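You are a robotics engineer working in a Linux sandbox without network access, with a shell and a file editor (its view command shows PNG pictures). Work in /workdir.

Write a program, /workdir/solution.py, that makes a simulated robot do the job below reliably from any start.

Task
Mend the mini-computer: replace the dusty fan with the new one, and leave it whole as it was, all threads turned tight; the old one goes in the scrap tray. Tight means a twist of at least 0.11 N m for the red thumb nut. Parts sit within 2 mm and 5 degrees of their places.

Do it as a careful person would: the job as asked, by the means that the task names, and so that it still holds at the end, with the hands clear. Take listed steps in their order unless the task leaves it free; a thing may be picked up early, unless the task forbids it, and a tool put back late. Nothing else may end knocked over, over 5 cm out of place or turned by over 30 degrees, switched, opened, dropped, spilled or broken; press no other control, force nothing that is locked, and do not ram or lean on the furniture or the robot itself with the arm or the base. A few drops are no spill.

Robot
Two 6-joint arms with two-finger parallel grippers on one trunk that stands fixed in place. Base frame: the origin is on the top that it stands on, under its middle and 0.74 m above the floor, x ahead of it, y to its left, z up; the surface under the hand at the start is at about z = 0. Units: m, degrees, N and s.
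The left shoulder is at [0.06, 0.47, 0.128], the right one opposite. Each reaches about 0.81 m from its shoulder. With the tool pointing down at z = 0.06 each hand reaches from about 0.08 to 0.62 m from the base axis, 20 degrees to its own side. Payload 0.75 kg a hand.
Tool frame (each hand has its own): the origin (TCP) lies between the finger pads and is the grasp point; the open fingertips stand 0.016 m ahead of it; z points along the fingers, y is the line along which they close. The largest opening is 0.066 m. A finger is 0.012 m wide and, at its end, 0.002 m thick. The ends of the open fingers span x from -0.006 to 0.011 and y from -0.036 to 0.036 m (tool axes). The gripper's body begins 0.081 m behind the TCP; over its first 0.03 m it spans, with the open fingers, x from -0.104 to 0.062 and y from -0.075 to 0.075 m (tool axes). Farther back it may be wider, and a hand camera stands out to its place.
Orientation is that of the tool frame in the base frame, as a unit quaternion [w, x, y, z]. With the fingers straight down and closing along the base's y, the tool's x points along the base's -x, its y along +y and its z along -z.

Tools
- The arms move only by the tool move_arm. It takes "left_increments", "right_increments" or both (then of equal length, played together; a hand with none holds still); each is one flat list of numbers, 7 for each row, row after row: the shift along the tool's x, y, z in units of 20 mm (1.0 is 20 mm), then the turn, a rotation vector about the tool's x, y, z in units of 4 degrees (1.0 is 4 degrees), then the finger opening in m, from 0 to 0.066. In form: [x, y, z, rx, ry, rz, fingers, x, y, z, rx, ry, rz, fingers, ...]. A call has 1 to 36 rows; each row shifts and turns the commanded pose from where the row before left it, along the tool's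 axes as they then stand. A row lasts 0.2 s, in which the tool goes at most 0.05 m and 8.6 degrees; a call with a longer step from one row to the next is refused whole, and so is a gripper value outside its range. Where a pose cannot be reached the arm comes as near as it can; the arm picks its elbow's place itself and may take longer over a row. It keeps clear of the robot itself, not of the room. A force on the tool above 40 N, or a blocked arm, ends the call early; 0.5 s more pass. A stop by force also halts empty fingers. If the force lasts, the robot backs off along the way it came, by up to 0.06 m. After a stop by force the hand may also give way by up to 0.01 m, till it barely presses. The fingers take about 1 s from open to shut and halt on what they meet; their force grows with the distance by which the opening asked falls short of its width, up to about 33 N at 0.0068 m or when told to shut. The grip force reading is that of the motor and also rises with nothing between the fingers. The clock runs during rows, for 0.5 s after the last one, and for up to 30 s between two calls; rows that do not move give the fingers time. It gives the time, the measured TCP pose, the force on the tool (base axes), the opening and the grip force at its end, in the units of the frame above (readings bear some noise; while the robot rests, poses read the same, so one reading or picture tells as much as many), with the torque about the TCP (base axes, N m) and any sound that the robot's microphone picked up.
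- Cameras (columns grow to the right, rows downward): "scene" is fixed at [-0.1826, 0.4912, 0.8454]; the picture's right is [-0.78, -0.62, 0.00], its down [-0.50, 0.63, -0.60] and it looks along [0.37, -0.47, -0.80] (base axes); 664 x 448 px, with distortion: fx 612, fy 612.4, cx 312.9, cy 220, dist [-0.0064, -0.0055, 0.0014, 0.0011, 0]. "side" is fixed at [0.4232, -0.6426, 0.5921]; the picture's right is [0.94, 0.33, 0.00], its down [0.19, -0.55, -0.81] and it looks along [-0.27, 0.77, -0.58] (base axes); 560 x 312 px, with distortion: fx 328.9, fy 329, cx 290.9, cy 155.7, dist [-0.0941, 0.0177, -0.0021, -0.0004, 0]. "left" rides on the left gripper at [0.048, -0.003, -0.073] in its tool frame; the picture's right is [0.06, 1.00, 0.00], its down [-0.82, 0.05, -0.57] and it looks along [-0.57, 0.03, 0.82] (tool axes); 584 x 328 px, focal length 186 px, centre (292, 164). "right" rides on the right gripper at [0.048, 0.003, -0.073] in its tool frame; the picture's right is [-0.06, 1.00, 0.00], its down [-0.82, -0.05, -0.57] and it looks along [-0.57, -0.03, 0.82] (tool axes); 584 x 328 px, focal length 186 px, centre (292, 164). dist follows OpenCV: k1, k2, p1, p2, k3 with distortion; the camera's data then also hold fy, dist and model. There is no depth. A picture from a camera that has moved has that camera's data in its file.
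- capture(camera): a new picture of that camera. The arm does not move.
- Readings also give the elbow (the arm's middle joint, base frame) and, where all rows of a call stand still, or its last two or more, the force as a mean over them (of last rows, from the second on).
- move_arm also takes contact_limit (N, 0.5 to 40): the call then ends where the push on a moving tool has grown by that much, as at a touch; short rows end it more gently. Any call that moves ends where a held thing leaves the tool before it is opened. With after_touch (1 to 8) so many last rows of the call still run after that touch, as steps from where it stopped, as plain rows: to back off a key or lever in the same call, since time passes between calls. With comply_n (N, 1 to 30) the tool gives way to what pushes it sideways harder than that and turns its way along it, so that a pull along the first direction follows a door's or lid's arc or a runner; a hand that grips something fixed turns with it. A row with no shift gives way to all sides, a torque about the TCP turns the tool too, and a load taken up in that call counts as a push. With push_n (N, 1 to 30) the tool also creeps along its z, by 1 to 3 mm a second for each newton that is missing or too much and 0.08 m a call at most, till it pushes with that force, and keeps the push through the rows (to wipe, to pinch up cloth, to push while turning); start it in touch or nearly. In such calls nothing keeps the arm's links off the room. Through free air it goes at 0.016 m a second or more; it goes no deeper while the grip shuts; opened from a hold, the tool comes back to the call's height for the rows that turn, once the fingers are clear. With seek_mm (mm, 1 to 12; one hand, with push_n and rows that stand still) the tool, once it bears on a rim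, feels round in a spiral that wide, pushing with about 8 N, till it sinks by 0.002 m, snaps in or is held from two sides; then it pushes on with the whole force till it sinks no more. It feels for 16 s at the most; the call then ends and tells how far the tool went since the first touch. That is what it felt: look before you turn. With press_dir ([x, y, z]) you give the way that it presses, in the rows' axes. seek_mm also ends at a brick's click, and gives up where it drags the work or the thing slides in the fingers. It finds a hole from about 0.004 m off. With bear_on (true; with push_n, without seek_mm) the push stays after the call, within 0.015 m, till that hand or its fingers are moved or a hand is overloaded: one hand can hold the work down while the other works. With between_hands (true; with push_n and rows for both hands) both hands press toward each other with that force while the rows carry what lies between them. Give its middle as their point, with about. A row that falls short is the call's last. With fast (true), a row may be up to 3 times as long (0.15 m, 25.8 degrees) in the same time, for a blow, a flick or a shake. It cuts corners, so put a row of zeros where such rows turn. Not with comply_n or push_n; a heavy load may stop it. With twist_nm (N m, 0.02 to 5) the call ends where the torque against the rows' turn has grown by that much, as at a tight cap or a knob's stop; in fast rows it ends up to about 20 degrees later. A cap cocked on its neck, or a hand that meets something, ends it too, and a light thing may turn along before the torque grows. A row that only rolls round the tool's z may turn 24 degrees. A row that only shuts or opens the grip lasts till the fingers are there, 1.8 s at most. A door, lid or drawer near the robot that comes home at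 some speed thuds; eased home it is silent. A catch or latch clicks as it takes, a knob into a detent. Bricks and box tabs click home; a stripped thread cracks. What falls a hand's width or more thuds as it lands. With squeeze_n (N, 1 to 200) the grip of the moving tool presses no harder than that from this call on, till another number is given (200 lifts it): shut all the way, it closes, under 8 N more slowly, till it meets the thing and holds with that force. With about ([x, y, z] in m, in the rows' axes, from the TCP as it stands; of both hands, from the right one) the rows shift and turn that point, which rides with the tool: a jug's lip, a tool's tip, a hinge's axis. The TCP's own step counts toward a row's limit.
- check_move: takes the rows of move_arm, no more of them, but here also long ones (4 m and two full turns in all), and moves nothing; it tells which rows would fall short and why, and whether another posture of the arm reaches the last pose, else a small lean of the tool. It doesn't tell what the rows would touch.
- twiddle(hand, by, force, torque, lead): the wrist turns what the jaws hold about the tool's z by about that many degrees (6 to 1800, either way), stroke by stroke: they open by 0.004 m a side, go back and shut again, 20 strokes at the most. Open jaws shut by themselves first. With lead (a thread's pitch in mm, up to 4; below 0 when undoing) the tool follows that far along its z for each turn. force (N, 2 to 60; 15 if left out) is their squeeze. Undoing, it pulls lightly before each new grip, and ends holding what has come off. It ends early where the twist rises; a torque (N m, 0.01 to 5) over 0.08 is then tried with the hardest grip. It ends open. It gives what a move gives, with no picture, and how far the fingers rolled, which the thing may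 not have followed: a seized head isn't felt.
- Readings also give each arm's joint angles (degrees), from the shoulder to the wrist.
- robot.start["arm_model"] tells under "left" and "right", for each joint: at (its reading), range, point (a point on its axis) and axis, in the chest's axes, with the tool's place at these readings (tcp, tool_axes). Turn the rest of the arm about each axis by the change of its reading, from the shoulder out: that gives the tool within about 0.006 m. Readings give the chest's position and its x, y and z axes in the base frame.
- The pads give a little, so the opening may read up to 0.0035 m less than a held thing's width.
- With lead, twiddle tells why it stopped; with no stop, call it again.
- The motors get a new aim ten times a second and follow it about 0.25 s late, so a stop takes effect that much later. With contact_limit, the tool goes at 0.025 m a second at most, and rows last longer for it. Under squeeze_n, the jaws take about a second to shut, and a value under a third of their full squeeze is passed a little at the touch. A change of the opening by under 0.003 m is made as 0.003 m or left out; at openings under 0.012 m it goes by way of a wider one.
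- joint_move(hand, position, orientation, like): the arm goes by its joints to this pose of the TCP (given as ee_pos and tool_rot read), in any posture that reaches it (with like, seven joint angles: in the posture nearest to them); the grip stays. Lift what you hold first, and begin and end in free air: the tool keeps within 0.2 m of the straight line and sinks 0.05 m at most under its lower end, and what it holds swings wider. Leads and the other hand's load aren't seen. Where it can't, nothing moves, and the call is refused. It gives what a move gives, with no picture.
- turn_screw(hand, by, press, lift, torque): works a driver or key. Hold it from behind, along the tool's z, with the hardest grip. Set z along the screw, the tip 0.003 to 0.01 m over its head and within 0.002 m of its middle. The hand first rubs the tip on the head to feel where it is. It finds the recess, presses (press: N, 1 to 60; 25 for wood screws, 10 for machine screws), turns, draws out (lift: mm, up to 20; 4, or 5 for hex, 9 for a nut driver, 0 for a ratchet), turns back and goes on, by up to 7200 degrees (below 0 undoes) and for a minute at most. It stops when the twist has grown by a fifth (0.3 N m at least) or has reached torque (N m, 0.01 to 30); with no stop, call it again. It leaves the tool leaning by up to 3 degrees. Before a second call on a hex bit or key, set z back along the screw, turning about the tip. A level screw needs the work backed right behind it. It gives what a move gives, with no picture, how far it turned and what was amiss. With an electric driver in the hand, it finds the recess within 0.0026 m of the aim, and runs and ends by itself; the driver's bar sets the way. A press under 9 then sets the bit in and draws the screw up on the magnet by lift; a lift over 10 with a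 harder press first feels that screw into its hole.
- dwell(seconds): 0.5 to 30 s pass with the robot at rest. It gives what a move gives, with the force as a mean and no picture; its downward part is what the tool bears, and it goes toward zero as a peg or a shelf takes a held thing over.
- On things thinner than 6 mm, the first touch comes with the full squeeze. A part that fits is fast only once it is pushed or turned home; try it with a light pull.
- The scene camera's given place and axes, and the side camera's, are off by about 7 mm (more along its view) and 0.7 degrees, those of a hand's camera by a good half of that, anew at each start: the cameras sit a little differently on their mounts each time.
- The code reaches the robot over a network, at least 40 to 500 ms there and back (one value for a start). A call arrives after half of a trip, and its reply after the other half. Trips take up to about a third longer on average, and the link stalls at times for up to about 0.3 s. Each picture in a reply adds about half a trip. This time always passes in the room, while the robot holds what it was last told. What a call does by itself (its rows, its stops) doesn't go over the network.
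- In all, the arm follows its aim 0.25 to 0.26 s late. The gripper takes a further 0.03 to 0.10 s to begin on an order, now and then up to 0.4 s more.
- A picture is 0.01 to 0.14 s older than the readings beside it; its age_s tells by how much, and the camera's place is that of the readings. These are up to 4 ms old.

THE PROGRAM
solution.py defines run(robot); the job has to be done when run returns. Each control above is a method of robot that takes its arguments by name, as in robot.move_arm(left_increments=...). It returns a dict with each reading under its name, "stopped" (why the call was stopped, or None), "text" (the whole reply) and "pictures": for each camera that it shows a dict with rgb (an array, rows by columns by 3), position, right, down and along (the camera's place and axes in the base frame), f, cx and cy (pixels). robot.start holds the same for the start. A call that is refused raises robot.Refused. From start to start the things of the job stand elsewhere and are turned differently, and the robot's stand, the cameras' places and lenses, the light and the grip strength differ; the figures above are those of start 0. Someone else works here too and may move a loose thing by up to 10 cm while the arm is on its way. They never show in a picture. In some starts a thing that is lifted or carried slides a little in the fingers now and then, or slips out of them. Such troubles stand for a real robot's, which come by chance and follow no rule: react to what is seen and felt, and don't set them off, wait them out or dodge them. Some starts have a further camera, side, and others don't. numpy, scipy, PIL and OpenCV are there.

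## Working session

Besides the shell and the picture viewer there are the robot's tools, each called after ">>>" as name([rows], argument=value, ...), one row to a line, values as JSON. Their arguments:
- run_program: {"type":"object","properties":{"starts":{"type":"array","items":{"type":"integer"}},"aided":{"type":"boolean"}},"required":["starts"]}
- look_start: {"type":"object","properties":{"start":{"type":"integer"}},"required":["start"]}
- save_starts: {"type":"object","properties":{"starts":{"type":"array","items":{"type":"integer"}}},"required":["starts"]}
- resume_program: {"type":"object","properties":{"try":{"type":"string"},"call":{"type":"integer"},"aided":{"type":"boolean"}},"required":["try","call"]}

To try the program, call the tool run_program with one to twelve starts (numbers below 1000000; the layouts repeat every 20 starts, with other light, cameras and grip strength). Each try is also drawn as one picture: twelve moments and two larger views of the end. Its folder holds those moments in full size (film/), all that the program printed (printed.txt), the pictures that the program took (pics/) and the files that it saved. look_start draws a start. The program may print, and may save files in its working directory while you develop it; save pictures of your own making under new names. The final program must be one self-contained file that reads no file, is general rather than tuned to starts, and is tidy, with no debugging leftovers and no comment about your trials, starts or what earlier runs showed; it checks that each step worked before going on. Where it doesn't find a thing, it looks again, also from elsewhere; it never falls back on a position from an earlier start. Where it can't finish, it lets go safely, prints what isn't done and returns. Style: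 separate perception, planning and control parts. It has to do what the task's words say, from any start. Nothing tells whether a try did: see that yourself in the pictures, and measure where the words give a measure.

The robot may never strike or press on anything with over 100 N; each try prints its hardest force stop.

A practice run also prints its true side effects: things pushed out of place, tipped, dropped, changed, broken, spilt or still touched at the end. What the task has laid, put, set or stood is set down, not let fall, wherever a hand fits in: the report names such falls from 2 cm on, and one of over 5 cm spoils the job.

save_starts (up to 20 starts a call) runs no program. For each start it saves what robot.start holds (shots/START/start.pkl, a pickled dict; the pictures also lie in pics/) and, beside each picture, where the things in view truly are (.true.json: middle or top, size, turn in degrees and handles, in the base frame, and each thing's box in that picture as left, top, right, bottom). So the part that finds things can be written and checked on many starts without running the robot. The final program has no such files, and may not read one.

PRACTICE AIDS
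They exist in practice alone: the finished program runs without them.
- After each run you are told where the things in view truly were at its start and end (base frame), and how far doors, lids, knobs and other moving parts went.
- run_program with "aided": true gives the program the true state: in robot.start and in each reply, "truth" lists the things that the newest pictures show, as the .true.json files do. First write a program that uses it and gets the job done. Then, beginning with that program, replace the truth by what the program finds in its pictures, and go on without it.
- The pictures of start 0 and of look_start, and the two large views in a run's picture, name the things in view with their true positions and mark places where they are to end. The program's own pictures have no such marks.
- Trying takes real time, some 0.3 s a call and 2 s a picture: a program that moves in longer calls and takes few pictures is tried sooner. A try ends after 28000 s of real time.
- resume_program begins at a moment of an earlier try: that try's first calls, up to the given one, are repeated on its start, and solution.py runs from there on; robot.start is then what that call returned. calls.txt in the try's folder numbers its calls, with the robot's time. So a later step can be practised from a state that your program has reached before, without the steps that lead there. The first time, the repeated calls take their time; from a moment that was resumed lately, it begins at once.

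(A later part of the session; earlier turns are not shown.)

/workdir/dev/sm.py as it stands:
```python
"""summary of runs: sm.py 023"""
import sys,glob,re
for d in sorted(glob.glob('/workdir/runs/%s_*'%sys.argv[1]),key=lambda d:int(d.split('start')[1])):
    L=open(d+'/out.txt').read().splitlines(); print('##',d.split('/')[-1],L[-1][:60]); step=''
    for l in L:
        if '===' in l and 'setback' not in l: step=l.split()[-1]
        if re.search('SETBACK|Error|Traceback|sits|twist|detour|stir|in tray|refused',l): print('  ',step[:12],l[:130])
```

>>> run_program(starts=[5,7,8,9,10,11], aided=true)

```text
start 5: the program ran to its end; ended at 576 s after 299 calls; force stops 0; side effects: none; picture: runs/023_start5/film.png
truly, at the start (base frame, m): mini-computer middle [0.19, -0.066, 0.029], turned -50.0 degrees; new fan middle [0.365, -0.25, 0.014], turned 122.0 degrees; finned lid middle [0.19, -0.066, 0.046], turned -50.0 degrees; red thumb nut middle [0.216, -0.096, 0.058], turned -50.0 degrees; scrap top [0.374, 0.223, 0.004], turned -96.0 degrees; scrap tray middle [0.374, 0.223, 0.014], turned -96.0 degrees; mini-computer leaflet middle [0.563, 0.124, 0.133], turned -87.0 degrees; new parts tray middle [0.399, -0.236, 0.008], turned -66.0 degrees
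truly, at the end (base frame, m): mini-computer middle [0.19, -0.066, 0.029], turned -50.0 degrees; finned lid middle [0.189, -0.066, 0.046], turned -50.0 degrees; red thumb nut middle [0.233, -0.092, 0.06], turned 103.0 degrees; dusty fan middle [0.372, 0.224, 0.01], turned 83.0 degrees; scrap top [0.374, 0.223, 0.004], turned -96.0 degrees; new parts tray middle [0.399, -0.236, 0.008], turned -66.0 degrees; scrap tray middle [0.374, 0.223, 0.014], turned -96.0 degrees; mini-computer leaflet middle [0.563, 0.124, 0.133], turned -87.0 degrees
put_nut_on: the thumb nut is not on its stud
put_nut_on: the thumb nut is not where it was
put_nut_on: the thumb nut is not where it was
put_nut_on: the thumb nut is not where it was
put_nut_on: the thumb nut is not where it was

start 7: the program ran to its end; ended at 390 s after 229 calls; force stops 0; side effects: pc old fan is still touched; picture: runs/023_start7/film.png
truly, at the start (base frame, m): mini-computer middle [0.203, 0.014, 0.029], turned 62.0 degrees; new fan middle [0.093, 0.287, 0.013], turned 104.0 degrees; finned lid middle [0.203, 0.014, 0.046], turned 62.0 degrees; red thumb nut middle [0.222, 0.049, 0.058], turned 62.0 degrees; scrap top [0.04, -0.24, 0.004], turned 116.0 degrees; scrap tray middle [0.04, -0.24, 0.014], turned 116.0 degrees; new parts tray middle [0.017, 0.291, 0.008], turned 78.0 degrees
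truly, at the end (base frame, m): mini-computer middle [0.203, 0.014, 0.029], turned 62.0 degrees; new fan middle [0.093, 0.287, 0.013], turned 104.0 degrees; finned lid middle [0.293, 0.191, 0.019], turned 66.0 degrees; red thumb nut middle [0.106, 0.13, 0.008], turned 79.0 degrees; dusty fan middle [0.049, -0.254, 0.117], turned 27.0 degrees; scrap top [0.04, -0.24, 0.004], turned 116.0 degrees; scrap tray middle [0.04, -0.24, 0.014], turned 116.0 degrees; new parts tray middle [0.017, 0.291, 0.008], turned 78.0 degrees; mini-computer leaflet middle [-0.169, 0.024, 0.133], turned 91.0 degrees
scrap_old_fan: the right arm stopped short: stopped in row 13 (right hand): the arm was blocked (upper arm on something outside); the commanded pose is now the measured one
scrap_old_fan: the right arm stopped short: stopped in row 6 (right hand): the arm was blocked (upper arm on something outside); the commanded pose is now the measured one
scrap_old_fan: the right arm stopped short: stopped in row 9 (right hand): the arm was blocked; the commanded pose is now the measured one
scrap_old_fan: the right arm stopped short: stopped in row 10 (right hand): the arm was blocked (upper arm on something outside); the commanded pose is now the measured one
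scrap_old_fan: the right arm stopped short: stopped in row 9 (right hand): the arm was blocked (upper arm on something outside); the commanded pose is now the measured one

start 8: the program ran to its end; ended at 775 s after 415 calls; force stops 0; side effects: none; picture: runs/023_start8/film.png
truly, at the start (base frame, m): mini-computer middle [0.338, -0.018, 0.029], turned -98.0 degrees; new fan middle [0.37, -0.308, 0.019], turned 130.0 degrees; finned lid middle [0.338, -0.018, 0.046], turned -98.0 degrees; red thumb nut middle [0.332, -0.058, 0.058], turned -98.0 degrees; scrap top [0.337, 0.298, 0.004], turned -96.0 degrees; scrap tray middle [0.337, 0.298, 0.014], turned -96.0 degrees; new parts tray middle [0.339, -0.27, 0.008], turned -102.0 degrees; mini-computer leaflet middle [0.559, -0.021, 0.133], turned -89.0 degrees
truly, at the end (base frame, m): mini-computer middle [0.337, -0.018, 0.029], turned -98.0 degrees; finned lid middle [0.338, -0.018, 0.046], turned -98.0 degrees; red thumb nut middle [0.353, -0.054, 0.06], turned 98.0 degrees; dusty fan middle [0.334, 0.3, 0.01], turned -6.0 degrees; scrap top [0.337, 0.298, 0.004], turned -96.0 degrees; mini-computer leaflet middle [0.559, -0.021, 0.133], turned -89.0 degrees; scrap tray middle [0.337, 0.298, 0.014], turned -96.0 degrees; new parts tray middle [0.339, -0.27, 0.008], turned -102.0 degrees
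scrap_old_fan: the left arm stopped short: stopped in row 8 (left hand): the held thing left the tool; the commanded pose is now the measured one
put_nut_on: the thumb nut is not on its stud
put_nut_on: the thumb nut is not where it was
put_nut_on: the thumb nut is not where it was
put_nut_on: the thumb nut is not where it was
put_nut_on: the thumb nut is not where it was

start 9: the program ran to its end; ended at 960 s after 532 calls; force stops 0; side effects: none; picture: runs/023_start9/film.png
truly, at the start (base frame, m): mini-computer middle [0.366, 0.042, 0.029], turned -107.0 degrees; new fan middle [0.38, -0.293, 0.019], turned 75.0 degrees; finned lid middle [0.366, 0.042, 0.046], turned -107.0 degrees; red thumb nut middle [0.355, 0.004, 0.058], turned -107.0 degrees; scrap top [0.309, 0.262, 0.004], turned -88.0 degrees; new parts tray middle [0.335, -0.282, 0.008], turned -65.0 degrees; mini-computer leaflet middle [0.558, -0.016, 0.133], turned -90.0 degrees; scrap tray middle [0.309, 0.262, 0.014], turned -88.0 degrees
truly, at the end (base frame, m): mini-computer middle [0.36, 0.044, 0.029], turned -112.0 degrees; new fan middle [0.366, 0.059, 0.029], turned 67.0 degrees; finned lid middle [0.36, 0.044, 0.046], turned -112.0 degrees; red thumb nut middle [0.345, 0.007, 0.058], turned 23.0 degrees; dusty fan middle [0.307, 0.266, 0.01], turned 2.0 degrees; scrap top [0.309, 0.262, 0.004], turned -88.0 degrees; scrap tray middle [0.309, 0.262, 0.014], turned -88.0 degrees; new parts tray middle [0.335, -0.282, 0.008], turned -65.0 degrees
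put_lid_on: the lid does not sit properly

start 10: the program ran to its end; ended at 255 s after 132 calls; force stops 0; side effects: none; picture: runs/023_start10/film.png
truly, at the start (base frame, m): mini-computer middle [0.197, 0.087, 0.029], turned -89.0 degrees; new fan middle [0.252, -0.2, 0.012], turned 79.0 degrees; finned lid middle [0.197, 0.087, 0.046], turned -89.0 degrees; red thumb nut middle [0.197, 0.047, 0.058], turned -89.0 degrees; scrap top [0.236, 0.279, 0.004], turned -67.0 degrees; mini-computer leaflet middle [0.472, -0.025, 0.133], turned -93.0 degrees; scrap tray middle [0.236, 0.279, 0.014], turned -67.0 degrees; new parts tray middle [0.266, -0.283, 0.008], turned -101.0 degrees
truly, at the end (base frame, m): mini-computer middle [0.197, 0.087, 0.029], turned -90.0 degrees; new fan middle [0.207, -0.064, 0.006], turned 66.0 degrees; finned lid middle [0.197, 0.087, 0.046], turned -90.0 degrees; red thumb nut middle [0.098, -0.12, 0.008], turned -54.0 degrees; scrap top [0.236, 0.279, 0.004], turned -67.0 degrees; scrap tray middle [0.236, 0.279, 0.014], turned -67.0 degrees; new parts tray middle [0.266, -0.283, 0.008], turned -101.0 degrees
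take_lid_off: the left arm stopped short: stopped in row 5 (left hand): the arm was blocked (upper arm on something outside); the commanded pose is now the measured one
take_lid_off: the left arm stopped short: stopped in row 4 (left hand): the arm was blocked (upper arm on something outside); the commanded pose is now the measured one
take_lid_off: the left arm stopped short: stopped in row 4 (left hand): the arm was blocked (upper arm on something outside); the commanded pose is now the measured one
take_lid_off: the left arm stopped short: stopped in row 4 (left hand): the arm was blocked (upper arm on something outside); the commanded pose is now the measured one
take_lid_off: the left arm stopped short: stopped in row 4 (left hand): the arm was blocked (upper arm on something outside); the commanded pose is now the measured one

start 11: the program ran to its end; ended at 836 s after 522 calls; force stops 0; side effects: none; picture: runs/023_start11/film.png
truly, at the start (base frame, m): mini-computer middle [0.341, 0.072, 0.029], turned -78.0 degrees; new fan middle [0.357, -0.305, 0.019], turned 80.0 degrees; finned lid middle [0.341, 0.072, 0.046], turned -78.0 degrees; red thumb nut middle [0.349, 0.033, 0.058], turned -78.0 degrees; scrap top [0.34, 0.277, 0.004], turned -85.0 degrees; scrap tray middle [0.34, 0.277, 0.014], turned -85.0 degrees; mini-computer leaflet middle [0.569, -0.016, 0.133], turned -93.0 degrees; new parts tray middle [0.373, -0.275, 0.008], turned -88.0 degrees
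truly, at the end (base frame, m): mini-computer middle [0.338, 0.076, 0.029], turned -79.0 degrees; new fan middle [0.335, 0.091, 0.029], turned 101.0 degrees; finned lid middle [0.338, 0.076, 0.046], turned -79.0 degrees; red thumb nut middle [0.346, 0.037, 0.058], turned 7.0 degrees; dusty fan middle [0.341, 0.277, 0.01], turned 5.0 degrees; scrap top [0.34, 0.276, 0.004], turned -85.0 degrees; scrap tray middle [0.34, 0.276, 0.014], turned -85.0 degrees; new parts tray middle [0.374, -0.273, 0.008], turned -88.0 degrees
tighten_nut: the left arm stopped short: stopped in row 1 (left hand): the held thing left the tool; the commanded pose is now the measured one
```

```bash
cd /workdir && python3 dev/sm.py 023
```

```text
## 023_start5 299 575 end; real 522.07
   scrap_old_fa 143 267 in tray <1.1 3.0 4.6 y89.9 t0.6,0.1>
   fit_new_fan 189 364 sits new fan <0.1 -0.4 -0.3 y-0.1 t0.3,-0.1>
   put_lid_on 232 444 sits lid <-0.4 -0.9 0.3 y0.1 t-0.4,-0.2>
   put_nut_on 272 529 SETBACK the thumb nut is not on its stud
   put_nut_on 277 540 SETBACK the thumb nut is not where it was
   put_nut_on 285 553 SETBACK the thumb nut is not where it was
   put_nut_on 292 564 SETBACK the thumb nut is not where it was
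   put_nut_on 299 575 SETBACK the thumb nut is not where it was
## 023_start7 229 390 end; real 368.91
   scrap_old_fa 132 236 SETBACK the right arm stopped short: stopped in row 13 (right hand): the arm was blocked (upper arm on something outside);
   scrap_old_fa 134 238 SETBACK the right arm stopped short: stopped in row 6 (right hand): the arm was blocked (upper arm on something outside); 
   scrap_old_fa 169 294 SETBACK the right arm stopped short: stopped in row 9 (right hand): the arm was blocked; the commanded pose is now the mea
   scrap_old_fa 199 342 SETBACK the right arm stopped short: stopped in row 10 (right hand): the arm was blocked (upper arm on something outside);
   scrap_old_fa 229 390 SETBACK the right arm stopped short: stopped in row 9 (right hand): the arm was blocked (upper arm on something outside); 
## 023_start8 415 775 end; real 654.67
   scrap_old_fa 166 302 SETBACK the left arm stopped short: stopped in row 8 (left hand): the held thing left the tool; the commanded pose is now 
   scrap_old_fa 205 366 in tray <2.0 2.5 5.4 y-89.8 t0.3,-0.1>
   fit_new_fan 254 464 sits new fan <0.7 0.4 -0.1 y0.3 t-0.1,0.4>
   put_lid_on 306 559 sits lid <-0.6 0.4 0.6 y-0.0 t-0.1,-0.4>
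   put_nut_on 352 654 SETBACK the thumb nut is not on its stud
   put_nut_on 357 665 SETBACK the thumb nut is not where it was
   put_nut_on 372 694 SETBACK the thumb nut is not where it was
   put_nut_on 396 738 SETBACK the thumb nut is not where it was
   put_nut_on 415 775 SETBACK the thumb nut is not where it was
## 023_start9 532 960 end; real 898.84
   scrap_old_fa 197 347 in tray <3.1 2.1 4.2 y-89.8 t-0.2,-0.2>
   fit_new_fan 247 437 sits new fan <0.4 0.2 0.2 y-0.7 t-0.5,1.0>
   put_lid_on 289 522 stir 1.00 [378.03  56.94  71.96] lean 1.27
   put_lid_on 290 530 stir 2.00 [378.04  56.95  71.85] lean 1.09
   put_lid_on 294 536 sits lid <1.1 0.2 3.0 y0.2 t-2.5,-0.1>
   put_lid_on 294 536 SETBACK the lid does not sit properly
   put_lid_on 370 669 stir 1.00 [378.55  57.86  69.07] lean 0.51
   put_lid_on 376 676 sits lid <0.4 0.2 0.5 y-0.1 t0.0,-0.2>
   put_nut_on 456 825 stir 1.50 [364.93  13.36  78.12] lean 1.04
   put_nut_on 457 833 stir 2.50 [365.03  13.06  77.81] lean 0.81
   tighten_nut 528 951 twist 0.16 idle 0.02
## 023_start10 132 255 end; real 243.01
   take_lid_off 118 236 detour <145.0 305.0 0.0 y0.0 t0.0,0.0>
   take_lid_off 120 240 SETBACK the left arm stopped short: stopped in row 5 (left hand): the arm was blocked (upper arm on something outside); th
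   take_lid_off 121 240 detour <190.0 310.0 0.0 y0.0 t0.0,0.0>
   take_lid_off 123 243 SETBACK the left arm stopped short: stopped in row 4 (left hand): the arm was blocked (upper arm on something outside); th
   take_lid_off 124 244 detour <190.0 310.0 0.0 y0.0 t0.0,0.0>
   take_lid_off 126 247 SETBACK the left arm stopped short: stopped in row 4 (left hand): the arm was blocked (upper arm on something outside); th
   take_lid_off 127 248 detour <190.0 310.0 0.0 y0.0 t0.0,0.0>
   take_lid_off 129 251 SETBACK the left arm stopped short: stopped in row 4 (left hand): the arm was blocked (upper arm on something outside); th
   take_lid_off 130 252 detour <190.0 310.0 0.0 y0.0 t0.0,0.0>
   take_lid_off 132 255 SETBACK the left arm stopped short: stopped in row 4 (left hand): the arm was blocked (upper arm on something outside); th
## 023_start11 522 836 end; real 789.50
   take_nut_off 123 208 detour <410.0 245.0 0.0 y0.0 t0.0,0.0>
   take_lid_off 139 234 detour <405.0 225.0 0.0 y0.0 t0.0,0.0>
   scrap_old_fa 208 343 in tray <0.5 -1.9 3.3 y-90.2 t0.1,-0.2>
   fit_new_fan 268 442 sits new fan <0.6 0.0 -0.2 y0.1 t0.3,0.5>
   put_lid_on 321 544 sits lid <0.0 0.6 0.2 y0.0 t0.1,-0.1>
   put_nut_on 329 553 detour <405.0 225.0 0.0 y0.0 t0.0,0.0>
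   put_nut_on 348 584 detour <405.0 225.0 0.0 y0.0 t0.0,0.0>
   tighten_nut 456 758 SETBACK the left arm stopped short: stopped in row 1 (left hand): the held thing left the tool; the commanded pose is now 
   tighten_nut 502 812 twist 0.14 idle 0.03
   tighten_nut 517 826 twist 0.22 idle 0.03
```

```bash
cd /workdir; wc -l src/*.py dev/hooks.py; cat src/a_geometry.py src/c_planning.py
```

```text
  115 src/a_geometry.py
  414 src/b_perception.py
  202 src/c_planning.py
  264 src/d_control.py
  465 src/e_job.py
   58 dev/hooks.py
 1518 total
"""Mend the mini-computer: nut off, lid off, dusty fan to the scrap tray, new fan in, lid on, nut tight.

Parts of this file: geometry, perception, planning, control, and the job that ties them together.
Lengths are in metres. Angles are in degrees, except joint angles, which are in radians.
"""
import copy
import itertools
import math
from collections import namedtuple

import cv2
import numpy as np
from scipy.spatial.transform import Rotation

MM = 0.001

# ---------------------------------------------------------------------------------------------------------------------
# Geometry
# ---------------------------------------------------------------------------------------------------------------------

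X, Y, Z = np.eye(3)


def pose(rotation=None, position=(0, 0, 0)):
    result = np.eye(4)
    if rotation is not None:
        result[:3, :3] = rotation
    result[:3, 3] = position
    return result


def rotation_by(vector):
    """The rotation matrix of a rotation vector in radians."""
    return cv2.Rodrigues(np.asarray(vector, float))[0]


def rotation_vector(frame):
    return Rotation.from_matrix(frame[:3, :3]).as_rotvec()


def nearest_rotation(axes):
    left, _, right = np.linalg.svd(np.array(axes, float).T)
    return left @ right


def level(x=0.0, y=0.0, z=0.0, yaw=0.0):
    return pose(rotation_by(Z * math.radians(yaw)), (x, y, z))


def pointing_down(x=0.0, y=0.0, z=0.0, yaw=0.0):
    """A tool pose with the fingers straight down and the hand camera looking along the yaw."""
    return level(x, y, z, yaw) @ np.diag([-1.0, 1.0, -1.0, 1.0])


def inverse(frame):
    return pose(frame[:3, :3].T, -frame[:3, :3].T @ frame[:3, 3])


def carry(frame, points):
    return np.asarray(points, float) @ frame[:3, :3].T + frame[:3, 3]


def raised(frame, height):
    return level(z=height) @ frame


def yaw_of(frame):
    return math.degrees(math.atan2(frame[1, 0], frame[0, 0]))


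def tilt_of(frame):
    return math.degrees(math.acos(min(1.0, abs(frame[2, 2]))))


def levelled(frame, height):
    return level(frame[0, 3], frame[1, 3], height, yaw_of(frame))


def with_yaw(frame, yaw):
    return level(*frame[:3, 3], yaw)


def offset_between(goal, frame):
    """The shift and the turn (radians) that take a frame to its goal, as six numbers."""
    return np.r_[goal[:3, 3] - frame[:3, 3], rotation_vector(goal @ inverse(frame))]


def apart(first, second):
    """How far two frames lie apart, seen from above."""
    return float(np.linalg.norm((first - second)[:2, 3]))


def turn_between(goal, frame):
    """The turn about the vertical, in degrees, that takes a frame to its goal."""
    return (yaw_of(goal) - yaw_of(frame) + 180) % 360 - 180


def unit(vectors):
    return vectors / np.maximum(np.linalg.norm(vectors, axis=-1, keepdims=True), 1e-12)


def grid(*axes):
    return np.stack(np.meshgrid(*axes, indexing="ij"), -1).reshape(-1, len(axes))


def spread(half, step):
    count = int(half / step + 1e-6)
    return step * np.arange(-count, count + 1)


def ring(radius, count):
    angles = np.arange(count) * 2 * math.pi / count
    return radius * np.stack([np.cos(angles), np.sin(angles), 0 * angles], 1)


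# ---------------------------------------------------------------------------------------------------------------------
# Planning
# ---------------------------------------------------------------------------------------------------------------------

TURNING_JOINTS = [0, 1, 3, 4, 5, 6]
SHOULDER, ELBOW, WRIST, ROLL = 1, 2, [3, 4, 5], 5


class Linkage:
    """The kinematics of one arm, from the robot's own model of it."""

    def __init__(self, model, chest):
        self.home = np.radians(model["at"])[TURNING_JOINTS]
        self.limits = np.radians(model["range"])[TURNING_JOINTS]
        self.axes = unit(np.array(model["axis"])[TURNING_JOINTS]) @ chest[:3, :3].T
        self.pivots = carry(chest, np.array(model["point"])[TURNING_JOINTS])
        self.home_tool = chest @ pose(nearest_rotation(model["tool_axes"]), model["tcp"])
        self.roll_sense = np.sign(self.axes[ROLL] @ self.home_tool[:3, 2])
        self.axes[ROLL], self.pivots[ROLL] = self.roll_sense * self.home_tool[:3, 2], self.home_tool[:3, 3]

    def tool_and_jacobian(self, joints):
        moved, axes, pivots = np.eye(4), [], []
        for axis, pivot, angle in zip(self.axes, self.pivots, joints - self.home):
            axes.append(moved[:3, :3] @ axis)
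            pivots.append(carry(moved, pivot))
            turn = rotation_by(axis * angle)
            moved = moved @ pose(turn, pivot - turn @ pivot)
        tool = moved @ self.home_tool
        return tool, np.c_[np.cross(axes, tool[:3, 3] - pivots), axes].T

    def tool(self, joints):
        return self.tool_and_jacobian(joints)[0]

    def solve(self, goal, joints):
        for _ in range(30):
            tool, jacobian = self.tool_and_jacobian(joints)
            error = offset_between(goal, tool)
            if abs(error).max() < 1e-6:
                break
            step = np.linalg.solve(jacobian.T @ jacobian + 1e-7 * np.eye(6), jacobian.T @ error)
            joints = joints + step * min(1.0, 0.3 / abs(step).max())
        return joints

    def path(self, first, last, pace):
        """Joint angles, one set a row, that take the tool along a straight line and ease in and out."""
        poses = [self.tool(first + (last - first) * share) for share in np.linspace(0, 1, 9)]
        turn = sum(np.linalg.norm(offset_between(*pair)[3:]) for pair in zip(poses, poses[1:]))
        start, way = poses[0][:3, 3], (poses[-1] - poses[0])[:3, 3]
        count = math.ceil(max(np.linalg.norm(way) / pace, math.degrees(turn) / 7.5, 0.1))
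        speeds = np.r_[0.25, 0.75, np.ones(count - 2), 0.75, 0.25] if count > 2 else np.ones(count)
        result = []
        for share in np.cumsum(speeds) / speeds.sum():
            joints = first + (last - first) * share
            result.append(self.solve(pose(self.tool(joints)[:3, :3], start + way * share), joints))
        return result

    def bearing(self, frame):
        away = frame[:3, 3] - self.pivots[0]
        return math.degrees(math.atan2(away[1], away[0]))

    def posture(self, goal):
        """The joint angles, elbow up, that put the tool at a goal."""
        joints = np.radians([self.axes[0, 2] * self.bearing(goal), 20, 75, 0, 85, 0])
        joints[ROLL] = self.roll_sense * rotation_vector(inverse(self.tool(joints)) @ goal)[2]
        return (self.solve(goal, joints) + math.pi) % (2 * math.pi) - math.pi

    def upright(self, frame, height, roll=0.0):
        """The tool pointing down above a frame, with the wrist rolled by an angle about the tool's z."""
        return pointing_down(frame[0, 3], frame[1, 3], frame[2, 3] + height, self.bearing(frame) - roll)

    def ease(self, goal):
        """How comfortably a goal is reached, in degrees of spare joint travel; below zero it is out of reach."""
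        joints = self.posture(goal)
        if abs(offset_between(goal, self.tool(joints))).max() > MM:
            return -90.0
        spare = np.degrees(np.minimum(joints - self.limits[:, 0], self.limits[:, 1] - joints))
        return float(min(spare[ELBOW] - 20, 3 * (spare.min() - 5), 50))

    def within_reach(self, goal, least):
        """The goal, drawn toward the middle of the arm's range as far as it takes to reach it with some ease."""
        away = (goal[:3, 3] - self.pivots[0]) * (1, 1, 0)
        drawn = (pose(None, share * (0.35 * unit(away) - away)) @ goal for share in np.linspace(0, 1, 41))
        return next((frame for frame in drawn if self.ease(frame) >= least), goal)

    def covers(self, places, least):
        """At which places on the table the upright tool works with some ease, both low down and raised."""
        radii, ahead = np.arange(0.15, 0.7, 0.01), unit(X * 0.2 - self.pivots[0] * (0, 1, 0))
        eases = [min(self.ease(self.upright(level(*(self.pivots[0] + radius * ahead)[:2]), height))
                     for height in (0.02, 0.13)) for radius in radii]
        return np.interp(np.linalg.norm(places - self.pivots[0, :2], axis=1), radii, eases, -90, -90) >= least


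def rows_between(first, last):
    """The shifts and turns, in move_arm's units and within its limits, that lead from one tool pose to another."""
    step = inverse(first) @ last
    shift, turn = step[:3, 3], np.degrees(rotation_vector(step))
    only_rolls = max(np.linalg.norm(shift), np.linalg.norm(turn[:2])) < 1e-6
    if only_rolls and abs(turn[2]) < 23.5:
        return [[0, 0, 0, 0, 0, turn[2] / 4]]
    count = math.ceil(max(np.linalg.norm(shift) / 0.048, np.linalg.norm(turn) / 8.4))
    return [[*shift @ rotation_by(np.radians(turn) * row / count) / 0.02 / count, *turn / 4 / count]
            for row in range(count)]


def with_fewest_joints(effect, change):
    """A change of joint angles with much the same effect that spares the big, sticky joints where it can."""
    for used in (WRIST, [0] + WRIST, [ELBOW] + WRIST, [0, ELBOW] + WRIST):
        smaller = np.zeros(6)
        smaller[used] = np.linalg.lstsq(effect[:, used], effect @ change, rcond=None)[0]
        if np.linalg.norm(effect @ (change - smaller)) < 0.7:
            return smaller
    return change


class Bench:
    """A map of where the bare table has been seen. What hides a wide piece of it is taken to be tall."""

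    CELL, TRUNK, WIDE, BERTH = 5 * MM, 0.05, 0.085, 0.10
    XS, YS = np.arange(-0.2, 0.65, CELL), np.arange(-0.55, 0.55, CELL)
    PLACES = grid(XS, YS)

    def __init__(self):
        self.bare = np.zeros((len(self.XS), len(self.YS)), bool)
        self.from_tall = np.zeros(self.bare.shape)

    def distance_to(self, mask):
        return cv2.distanceTransform((~mask).astype(np.uint8), cv2.DIST_L2, 5) * self.CELL

    def add(self, view):
        table = view.colour_maps(self.XS, self.YS, 0.0)[1]["table"].astype(np.uint8)
        self.bare |= cv2.morphologyEx(cv2.medianBlur(table, 3), cv2.MORPH_OPEN, np.ones((5, 5), np.uint8)) > 0
        self.from_tall = np.minimum(self.distance_to(self.distance_to(self.bare) > self.WIDE) - self.WIDE,
                                    np.hypot(self.XS[:, None], self.YS) - self.TRUNK)

    def cells(self, points):
        index = ((points[..., :2] - self.PLACES[0]) / self.CELL).round().astype(np.int32)
        return index.clip(0, np.array(self.bare.shape) - 1)

    def elbow_room(self, points):
        """How far each point lies from the nearest tall thing; below zero it is inside one."""
        return self.from_tall[tuple(np.moveaxis(self.cells(points), -1, 0))]

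    def detour(self, start, goal, linkage):
        """The places to pass between two frames so as to keep away from tall things: none, or one."""
        ends, places = np.array([start[:2, 3], goal[:2, 3]]), self.PLACES[::7]
        shares, needed = np.linspace(0, 1, 25)[:, None, None], min(self.BERTH, *self.elbow_room(ends)) - 0.015
        if self.elbow_room(ends[0] + shares * (ends[1] - ends[0])).min() > needed:
            return []
        room = np.min([self.elbow_room(end + shares * (places - end)) for end in ends], (0, 1))
        length = sum(np.linalg.norm(places - end, axis=1) for end in ends)
        good = (room > needed) & linkage.covers(places, 6)
        return [level(*places[good][length[good].argmin()])] if good.any() else []

    def spot(self, radius, near, footprints, linkages):
        """A roomy place near a frame where a thing of some radius can stand within the arms' reach, or None."""
        free = np.pad(self.bare[1:-1, 1:-1], 1).astype(np.uint8)
        for corners in footprints:
            cv2.fillConvexPoly(free, cv2.convexHull(self.cells(corners)[:, ::-1]), 0)
        room = self.distance_to(free == 0).ravel() - radius
        merit = np.minimum(room, 0.04) - 0.08 * np.linalg.norm(self.PLACES - near[:2, 3], axis=1)
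        for ease, margin in ((18, 0.015), (12, 0.01), (8, 0.0)):
            good = (room > margin) & (self.from_tall.ravel() > self.BERTH - 0.015 + margin)
            good &= np.all([linkage.covers(self.PLACES, ease) for linkage in linkages], 0)
            if good.any():
                return level(*self.PLACES[np.where(good, merit, -1).argmax()])
        return None


class Part:
    """How a part is held, and where it belongs in the computer's frame.

    It meets its pins or stud with its `guide` point when it is `entry` above its seat. `play` is how far it may lie
    from where it is thought to be in the fingers. In setting it down the hand may go `overrun` lower than expected.
    """

    def __init__(self, shape, seat, grips, width, opening, squeeze, play, entry, guide=(0, 0, 0), overrun=0.012):
        self.shape, self.seat, self.grips, self.play, self.overrun = shape, seat, grips, play, overrun
        self.width, self.opening, self.squeeze, self.entry, self.guide = width, opening, squeeze, entry, guide

    def variants(self, frame):
        """The poses of the part that are as good as this one."""
        return [frame @ level(yaw=yaw) for yaw in range(0, 360, self.shape.symmetry or 30)]

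    def nearest_variant(self, frame, other):
        if not self.shape.symmetry:
            return frame @ level(yaw=turn_between(other, frame))
        return min(self.variants(frame), key=lambda variant: abs(turn_between(other, variant)))


def fan_part(shape):
    return Part(shape, level(x=-0.016, z=0.023), [pointing_down(z=0.020)], width=0.050, opening=0.066, squeeze=18,
                play=Slack((3 * MM, MM, 2 * MM), (2, 4, 2)), entry=0.012)


THE_OLD_FAN, THE_NEW_FAN = fan_part(OLD_FAN), fan_part(NEW_FAN)
THE_LID = Part(LID, level(z=0.027), [pointing_down(-0.008, 0, 0.042, 180), pointing_down(-0.022, 0, 0.042, 0)],
               width=0.043, opening=0.060, squeeze=25, play=Slack((3 * MM, MM, 2 * MM), (2, 4, 2)), entry=0.010,
               guide=(0.040, 0, 0.021))
THE_NUT = Part(NUT, level(x=0.040, z=0.054), [pointing_down(z=0.0215)], width=0.020, opening=0.036, squeeze=30,
               play=Slack((3 * MM, MM, 0.2 * MM), (0.5, 0.5, 0.5)), entry=0.004, overrun=0.003)
```

```bash
cd /workdir; cat src/d_control.py dev/hooks.py dev/build.py
```

```text
# ---------------------------------------------------------------------------------------------------------------------
# Control
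# ---------------------------------------------------------------------------------------------------------------------

Tolerance = namedtuple("Tolerance", "across height turn")
ROUGH = Tolerance(8 * MM, 5 * MM, 2.5)
NEAR = Tolerance(2 * MM, 2.5 * MM, 1.2)
FINE = Tolerance(0.8 * MM, 1.3 * MM, 0.8)
Load = namedtuple("Load", "part frame")


class Setback(Exception):
    """Something did not turn out as planned; the job looks again and retries."""


class Arm:
    """One arm with its gripper and camera.

    Its joints stick, so each command leads its joint by the friction last met in that direction. Its readings are
    off by nearly constant joint offsets, which it learns by looking at things that stand level on the table.
    """

    OPEN = 0.066
    LEAD = np.radians([[0.1, 0.0, 0.35, 0.1, 0.2, 0.2], [-0.1, -1.6, -0.6, -0.1, -0.2, -0.2]])
    LEAD_RANGE = np.radians([0.3, 1.3, 1.2, 0.6, 0.9, 0.8])

    def __init__(self, robot, side, bench):
        start = robot.start
        self.robot, self.side, self.bench, self.sign = robot, side, bench, 1 if side == "left" else -1
        self.linkage = Linkage(start["arm_model"][side],
                               pose(nearest_rotation(start["chest axes"]), start["chest position"]))
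        self.offset, self.doubt = np.zeros(6), np.diag(np.radians([0.0, 0.6, 0.6, 3.0, 2.5, 0.0]) ** 2)
        self.lead, self.opening = self.LEAD.copy(), self.OPEN
        self.mount = self.load = None
        self.read(start)
        self.resync()

    def read(self, reply):
        self.reply = {name[len(self.side) + 1:]: value for name, value in reply.items() if name.startswith(self.side)}
        self.gap = self.reply["finger_gap"]
        self.reading = pose(Rotation.from_quat(np.roll(self.reply["tool_rot"], -1)).as_matrix(), self.reply["ee_pos"])
        self.joints = self.linkage.solve(self.reading, np.radians(self.reply["joint angles"])[TURNING_JOINTS])
        self.tool, self.jacobian = self.linkage.tool_and_jacobian(self.joints + self.offset)
        self.time = reply["t"]  # dev

    def resync(self):
        """Set the robot's commanded pose to the measured one."""
        self.command = self.joints
        try:
            self.read(self.robot.joint_move(hand=self.side, position=self.reply["ee_pos"],
                                            orientation=self.reply["tool_rot"], like=self.reply["joint angles"]))
        except self.robot.Refused:
            note("resync refused")  # dev
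            self.read(self.robot.dwell(seconds=0.5))

    # Seeing

    def look(self):
        """A picture from the hand, with the fingers and the load masked."""
        view = View(self.robot.capture(camera=self.side)["pictures"][self.side])
        mount = self.mount
        if mount is None:
            found = camera_mount(view, self.reading, self.gap)
            mount = self.mount = found.frame if found.share > 0.7 else None
            note("mount", found.share, found.frame)  # dev
        if mount is None:
            mount = inverse(self.reading) @ view.camera
        view.camera = self.tool @ mount
        hide_fingers(view, self.tool, self.gap)
        keep(self, view)  # dev
        if self.load:
            self.follow_load(view.placed(mount))
            view.hide(view.project(self.load.part.shape.corners(self.tool @ self.load.frame)))
        return view

    def follow_load(self, view):
        part, frame = self.load
        if not self.holds(part):
            raise Setback(f"the {part.shape.name} slipped from the fingers")
        found = locate(view, part.shape, frame, part.play, radius=0, enough=0.55)
        note("held", part.shape.name, round(found.share, 2), found.count, found.frame)  # dev
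        if found.share > 0.4:
            self.load = Load(part, found.frame)

    def learn_level(self, frame):
        """Refine the joint offsets by a thing seen at this pose that truly stands level; gives its corrected pose."""
        arm, jacobian = frame[:3, 3] - self.tool[:3, 3], self.jacobian
        effect = np.array([jacobian[2] + arm[1] * jacobian[3] - arm[0] * jacobian[4], jacobian[3], jacobian[4]])
        error = np.r_[-frame[2, 3], np.cross(frame[:3, 2], Z)[:2]]
        doubt = self.doubt + np.diag(np.radians([0, 0.05, 0.05, 0.05, 0.05, 0]) ** 2)
        gain = doubt @ effect.T @ np.linalg.inv(effect @ doubt @ effect.T + np.diag([0.5 * MM, 0.002, 0.002]) ** 2)
        relative = inverse(self.tool) @ frame
        self.offset, self.doubt = self.offset + gain @ error, doubt - gain @ effect @ doubt
        self.tool, self.jacobian = self.linkage.tool_and_jacobian(self.joints + self.offset)
        return self.tool @ relative

    # Moving

    def play(self, commands, **options):
        """Take the commanded pose through these joint angles, a row each; gives False if a twist limit ended it."""
        poses = [self.linkage.tool(joints) for joints in [self.command, *commands]]
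        rows = [row + [self.opening] for pair in zip(poses, poses[1:]) for row in rows_between(*pair)]
        for first in range(0, len(rows), 36):
            increments = [float(number) for row in rows[first:first + 36] for number in row]
            reply = self.robot.move_arm(**{self.side + "_increments": increments}, **options)
            self.read(reply)
            if reply["stopped"] or "out of reach" in reply["text"]:
                note(brief(reply))  # dev
                self.resync()
                if "twist_nm" in options and "torque" in str(reply["stopped"]):
                    return False
                raise Setback(f"the {self.side} arm stopped short: {reply['stopped'] or 'out of reach'}")
        self.command = commands[-1]
        return True

    def steer(self, change, pace):
        """Turn the joints by these angles with the tool on a straight line, each command ahead by its friction."""
        track = [self.joints] + self.linkage.path(self.joints, self.joints + change, pace)
        lead, ways, commands = self.command - self.joints, np.full(6, -1), []
        for before, after in zip(track, track[1:]):
            moving = (abs(after - before) > 2e-4 / len(track)) & ((abs(change) > 2e-4) | (len(track) > 4))
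            ways = np.where(moving, after < before, ways)
            lead = np.where(moving, self.lead[ways, range(6)], lead)
            if not commands:
                commands.append(self.command + 0.8 * (before + lead - self.command))
            commands.append(after + lead)
        self.play(commands + commands[-1:] * 2)
        for joint in np.flatnonzero((ways >= 0) & ((ways == 1) == (change < 0)) & (abs(change) > 2e-4)):
            usual, most = self.LEAD[ways[joint], joint], self.LEAD_RANGE[joint]
            self.lead[ways[joint], joint] = usual + np.clip((self.command - self.joints)[joint] - usual, -most, most)

    def go(self, goal, tolerance=ROUGH, pace=0.035):
        if tolerance is ROUGH:
            goal = self.linkage.within_reach(goal, 0)
        if self.linkage.ease(goal) < -12:
            raise Setback(f"the {self.side} arm cannot reach there")
        target = self.linkage.posture(goal) - self.offset
        scale = np.r_[tolerance.across, tolerance.across, tolerance.height, np.radians([tolerance.turn] * 3)]
        for count in range(6):
            effect, change = self.jacobian / scale[:, None], target - self.joints
            if np.linalg.norm(effect @ change) < 1.3:
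                break
            self.steer(with_fewest_joints(effect, change), pace)
        count and note("go", count, goal[:3, 3] / MM, "err", offset_between(goal, self.tool), lead=self)  # dev
        if np.linalg.norm((goal - self.tool)[:3, 3]) > 0.015:
            raise Setback(f"something is in the way of the {self.side} arm")

    def lift(self, height):
        """Go straight up, slowly, so that the load or the fingers come clear."""
        self.go(raised(self.tool, height), NEAR._replace(across=4 * MM, height=4 * MM, turn=2.5), pace=0.005)

    def rise_to(self, height):
        if self.tool[2, 3] < height - 5 * MM:
            self.go(self.above(self.tool, height - self.tool[2, 3]), pace=0.015)

    def clearance(self):
        """The height at which the fingers and the load pass over all the low things on the table."""
        return 0.083 + (self.load.part.shape.corners(self.load.frame)[:, 2].max() if self.load else 0.019)

    def fly(self, goal, tolerance=ROUGH):
        """Go to a pose; if it is not close by, keep away from tall things and come to it from above."""
        if apart(goal, self.tool) > 0.02 or abs(turn_between(goal, self.tool)) > 12:
            self.rise_to(self.clearance())
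            height = max(goal[2, 3], self.clearance())
            for place in self.bench.detour(self.tool, goal, self.linkage):
                note("detour", place)  # dev
                self.go(self.linkage.upright(place, height, self.rolled()))
            self.go(raised(goal, height - goal[2, 3]))
        self.go(goal, tolerance, pace=0.012)

    def above(self, frame, height):
        """The pose that points down at a frame from some height with the wrist rolled as it is."""
        return pointing_down(*frame[:3, 3] + height * Z, yaw_of(self.tool) + 180)

    def roll(self, angle, **options):
        """Turn the tool about its own z, clockwise seen from above; tells whether it went all the way."""
        count = max(1, math.ceil(abs(angle) / 22))
        turn = np.eye(6)[ROLL] * self.linkage.roll_sense * math.radians(angle)
        return self.play([self.command + turn * (row + 1) / count for row in range(count)], **options)

    def rolled(self):
        return self.linkage.roll_sense * math.degrees(self.joints[ROLL])

    def wring(self):
        """Roll on in small steps; gives the twist, in N m, that the wrist has to exert after each."""
        twists = []
        for _ in range(8):
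            self.roll(6)
            twists.append(-self.reading[:3, 2] @ self.reply["moment"])
            note("wring", twists[-1], math.degrees((self.command - self.joints)[ROLL]), self.gap / MM)  # dev
        return twists

    def relax(self):
        """Put each command in the middle of its friction, so that the arm neither presses nor creeps."""
        self.play(self.linkage.path(self.command, self.joints + self.lead.mean(0), 0.03))

    def aim(self, point, target, turn):
        """Set the wrist so that sinking takes a point of the load to a target, and turn the load about the vertical.

        The wrist is shaken into place with a dying swing, which beats its friction.
        """
        held, heading, used = carry(inverse(self.tool), point), level(yaw=turn) @ self.tool, [SHOULDER] + WRIST
        centre, swing = self.command.copy(), np.zeros(6)
        centre[WRIST], swing[WRIST] = (self.joints + self.lead.mean(0))[WRIST], math.radians(1)
        for count in range(5):
            point = carry(self.tool, held)
            shifts = self.jacobian[:3] + np.cross(self.jacobian[3:].T, point - self.tool[:3, 3]).T
            turn = math.radians(turn_between(heading, self.tool))
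            change = np.zeros(6)
            change[used] = np.linalg.solve(np.vstack([shifts, self.jacobian[5]])[:, used], np.r_[target - point, turn])
            change[SHOULDER] = 0
            note("aim", count, "miss", shifts @ change / MM, "turn", math.degrees(turn), lead=self)  # dev
            if count == 4 or (count and np.linalg.norm(shifts @ change) < 0.3 * MM and abs(turn) < 0.006):
                return
            centre = centre + change
            sizes = np.repeat([0.8, -0.68, 0.57, -0.47, 0.38, -0.3, 0.23, -0.17, 0.12, -0.08, 0.04, 0.0], 2)
            self.play([centre + size * swing for size in sizes])

    def lean(self):
        """By how many degrees the shoulder's command bears down beyond its friction."""
        return math.degrees((self.command - self.joints - self.lead[0])[SHOULDER])

    def sink(self, height, lean=1.0, straight=False):
        """Lower the tool to a height by the shoulder, or till it bears on something; tells whether it got there."""
        while self.tool[2, 3] > height and self.lean() < lean:
            before, command = self.joints[SHOULDER], self.command.copy()
            step = min(self.tool[2, 3] - height + 2 * MM, 4 * MM) / -self.jacobian[2, SHOULDER]
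            command[SHOULDER] += step - math.radians(min(0.0, self.lean() + 0.3))
            if straight and self.lean() < 0.4:
                sideways = self.jacobian[[0, 1, 5]]
                command[WRIST] -= np.linalg.solve(sideways[:, WRIST], sideways[:, SHOULDER] * step)
            self.play(self.linkage.path(self.command, command, 3 * MM) + [command])
            if self.joints[SHOULDER] - before > 0.7 * step:
                self.lead[0, SHOULDER] = (self.command - self.joints)[SHOULDER]
            note("sink", self.tool[:3, 3] / MM, "to", height / MM, "lean", self.lean(), self.reply["contact_force"])  # dev
        return self.tool[2, 3] <= height

    def stir(self, radius):
        """Move the tool round a widening and narrowing spiral by the wrist, to find a hole or settle a part."""
        lateral = np.linalg.pinv(self.jacobian[[0, 1, 5]][:, WRIST])[:, :2]
        commands = np.tile(self.command, (36, 1))
        sizes = radius * np.interp(np.arange(36), [0, 24, 34], [0.2, 1, 0])
        commands[:, WRIST] += sizes[:, None] * np.tile(ring(1, 9)[:, :2], (4, 1)) @ lateral.T
        self.play(list(commands))
        note("stir", radius / MM, self.tool[:3, 3] / MM, "lean", self.lean())  # dev

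    # Gripping

    def open(self, opening=OPEN):
        self.load = None
        if abs(opening - self.opening) > MM:
            self.opening = opening
            self.play([self.command] * 2)

    def grasp(self, part, squeeze):
        self.relax()
        self.opening = 0.0
        self.play([self.command] * 2, squeeze_n=squeeze)
        note("shut", self.gap / MM, self.reply["finger_force"], self.tool[:3, 3] / MM)  # dev
        if not self.holds(part):
            raise Setback(f"the fingers missed the {part.shape.name}")

    def holds(self, part):
        return self.opening == 0 and -4.5 * MM < self.gap - part.width < 2.5 * MM


import pickle, traceback, time as _time
np.set_printoptions(precision=2, suppress=True, linewidth=220)
_OUT = open('out.txt', 'w'); _VIEWS = []; _STATE = dict(calls=0, t=0.0, truth=[])
def _show(a):
    if isinstance(a, np.ndarray) and a.shape == (4, 4):
        R = a @ np.diag([-1.0, 1, -1, 1]) if a[2, 2] < 0 else a
        tilt = np.degrees(np.cross(Z, R[:3, 2]))[:2]
        return '<%.1f %.1f %.1f y%.1f t%.1f,%.1f>' % (*a[:3, 3] / MM, yaw_of(R), *tilt)
    if isinstance(a, np.ndarray) and a.shape == (6,) and abs(a).max() < 0.5 and _STATE.get('err'):
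        return str(np.r_[a[:3] / MM, np.degrees(a[3:])])
    if isinstance(a, (float, np.floating)): return '%.2f' % a
    return str(a)
def note(*a, lead=None, truth=None):
    _STATE['err'] = any(isinstance(x, str) and x == 'err' for x in a)
    s = ' '.join(_show(x) for x in a)
    if lead is not None: s = lead.side[0] + ' ' + s + ' cj %s' % np.degrees(lead.command - lead.joints)
    if truth is not None: s += ' v%d' % (len(_VIEWS) - 1)
    print('%d %.0f %s' % (_STATE['calls'], _STATE['t'], s), file=_OUT, flush=True)
def brief(r): return ' | '.join(l for l in r['text'].split('\n') if not l.startswith(('left_', 'right_', 'chest', 'truth')))[:400]
def keep(arm, view):
    _VIEWS.append(dict(picture=_STATE['picture'], camera=view.camera, tool=arm.tool.copy(), gap=arm.gap, mount=arm.mount, side=arm.side, call=_STATE['calls'],
                       joints=arm.joints.copy(), offset=arm.offset.copy(), load=arm.load and (arm.load.part.shape.name, arm.load.frame), truth=_STATE['truth']))
class Counting:
    def __init__(s, robot): s._robot = robot; s.start = robot.start; s.Refused = robot.Refused
    def __getattr__(s, name):
        def call(**kw):
            _STATE['calls'] += 1
            r = getattr(s._robot, name)(**kw)
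            if 't' in r: _STATE['t'] = r['t']
            if name == 'capture': _STATE['picture'] = r['pictures'][kw['camera']]; _STATE['truth'] = r.get('truth', [])
            return r
        return call
_NAMED = lambda: {k: v for k, v in globals().items() if isinstance(v, (Shape, Part))}
class _P(pickle.Pickler):
    def persistent_id(s, o):
        if isinstance(o, Counting): return 'robot'
        if isinstance(o, (Shape, Part)): return next(k for k, v in _NAMED().items() if v is o)
        if isinstance(o, type) and o.__name__ in globals() and globals()[o.__name__] is o and o.__module__ == __name__: return o.__name__
class _U(pickle.Unpickler):
    def persistent_load(s, k): return _STATE['robot'] if k == 'robot' else globals()[k]
def checkpoint(job, name):
    note('=== ' + name)
    try:
        with open('ck_%s.pkl' % name, 'wb') as f: _P(f).dump((job, _STATE['calls']))
    except Exception as e: note('checkpoint failed', e)
def restore(robot, run, name):
    with open('/workdir/runs/%s/ck_%s.pkl' % (run, name), 'rb') as f: job, _STATE['calls'] = _U(f).load()
    robot.start.setdefault('pictures', {}).update(scene=None, side=None)
    return job
_run = run
def run(robot):
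    robot = _STATE['robot'] = Counting(robot); t0 = _time.time()
    try: (experiment if 'experiment' in globals() else _run)(robot)
    except Exception: note(traceback.format_exc()); print(traceback.format_exc()[-300:])
    finally:
        note('end; real', _time.time() - t0); pickle.dump(_VIEWS, open('views.pkl', 'wb'))
"""build.py final | dev [experiment.py]"""
import sys,glob,re
src=''.join(open(f).read().rstrip('\n')+'\n\n\n' for f in sorted(glob.glob('/workdir/src/*.py'))).rstrip('\n')+'\n'
if sys.argv[1]=='final': src=''.join(l for l in src.splitlines(True) if not l.rstrip().endswith('# dev'))
else: src+=open('/workdir/dev/hooks.py').read()+''.join(open(f).read() for f in sys.argv[2:])
compile(src,'solution.py','exec'); open('/workdir/solution.py','w').write(src); print(len(src.splitlines()),'lines')
```

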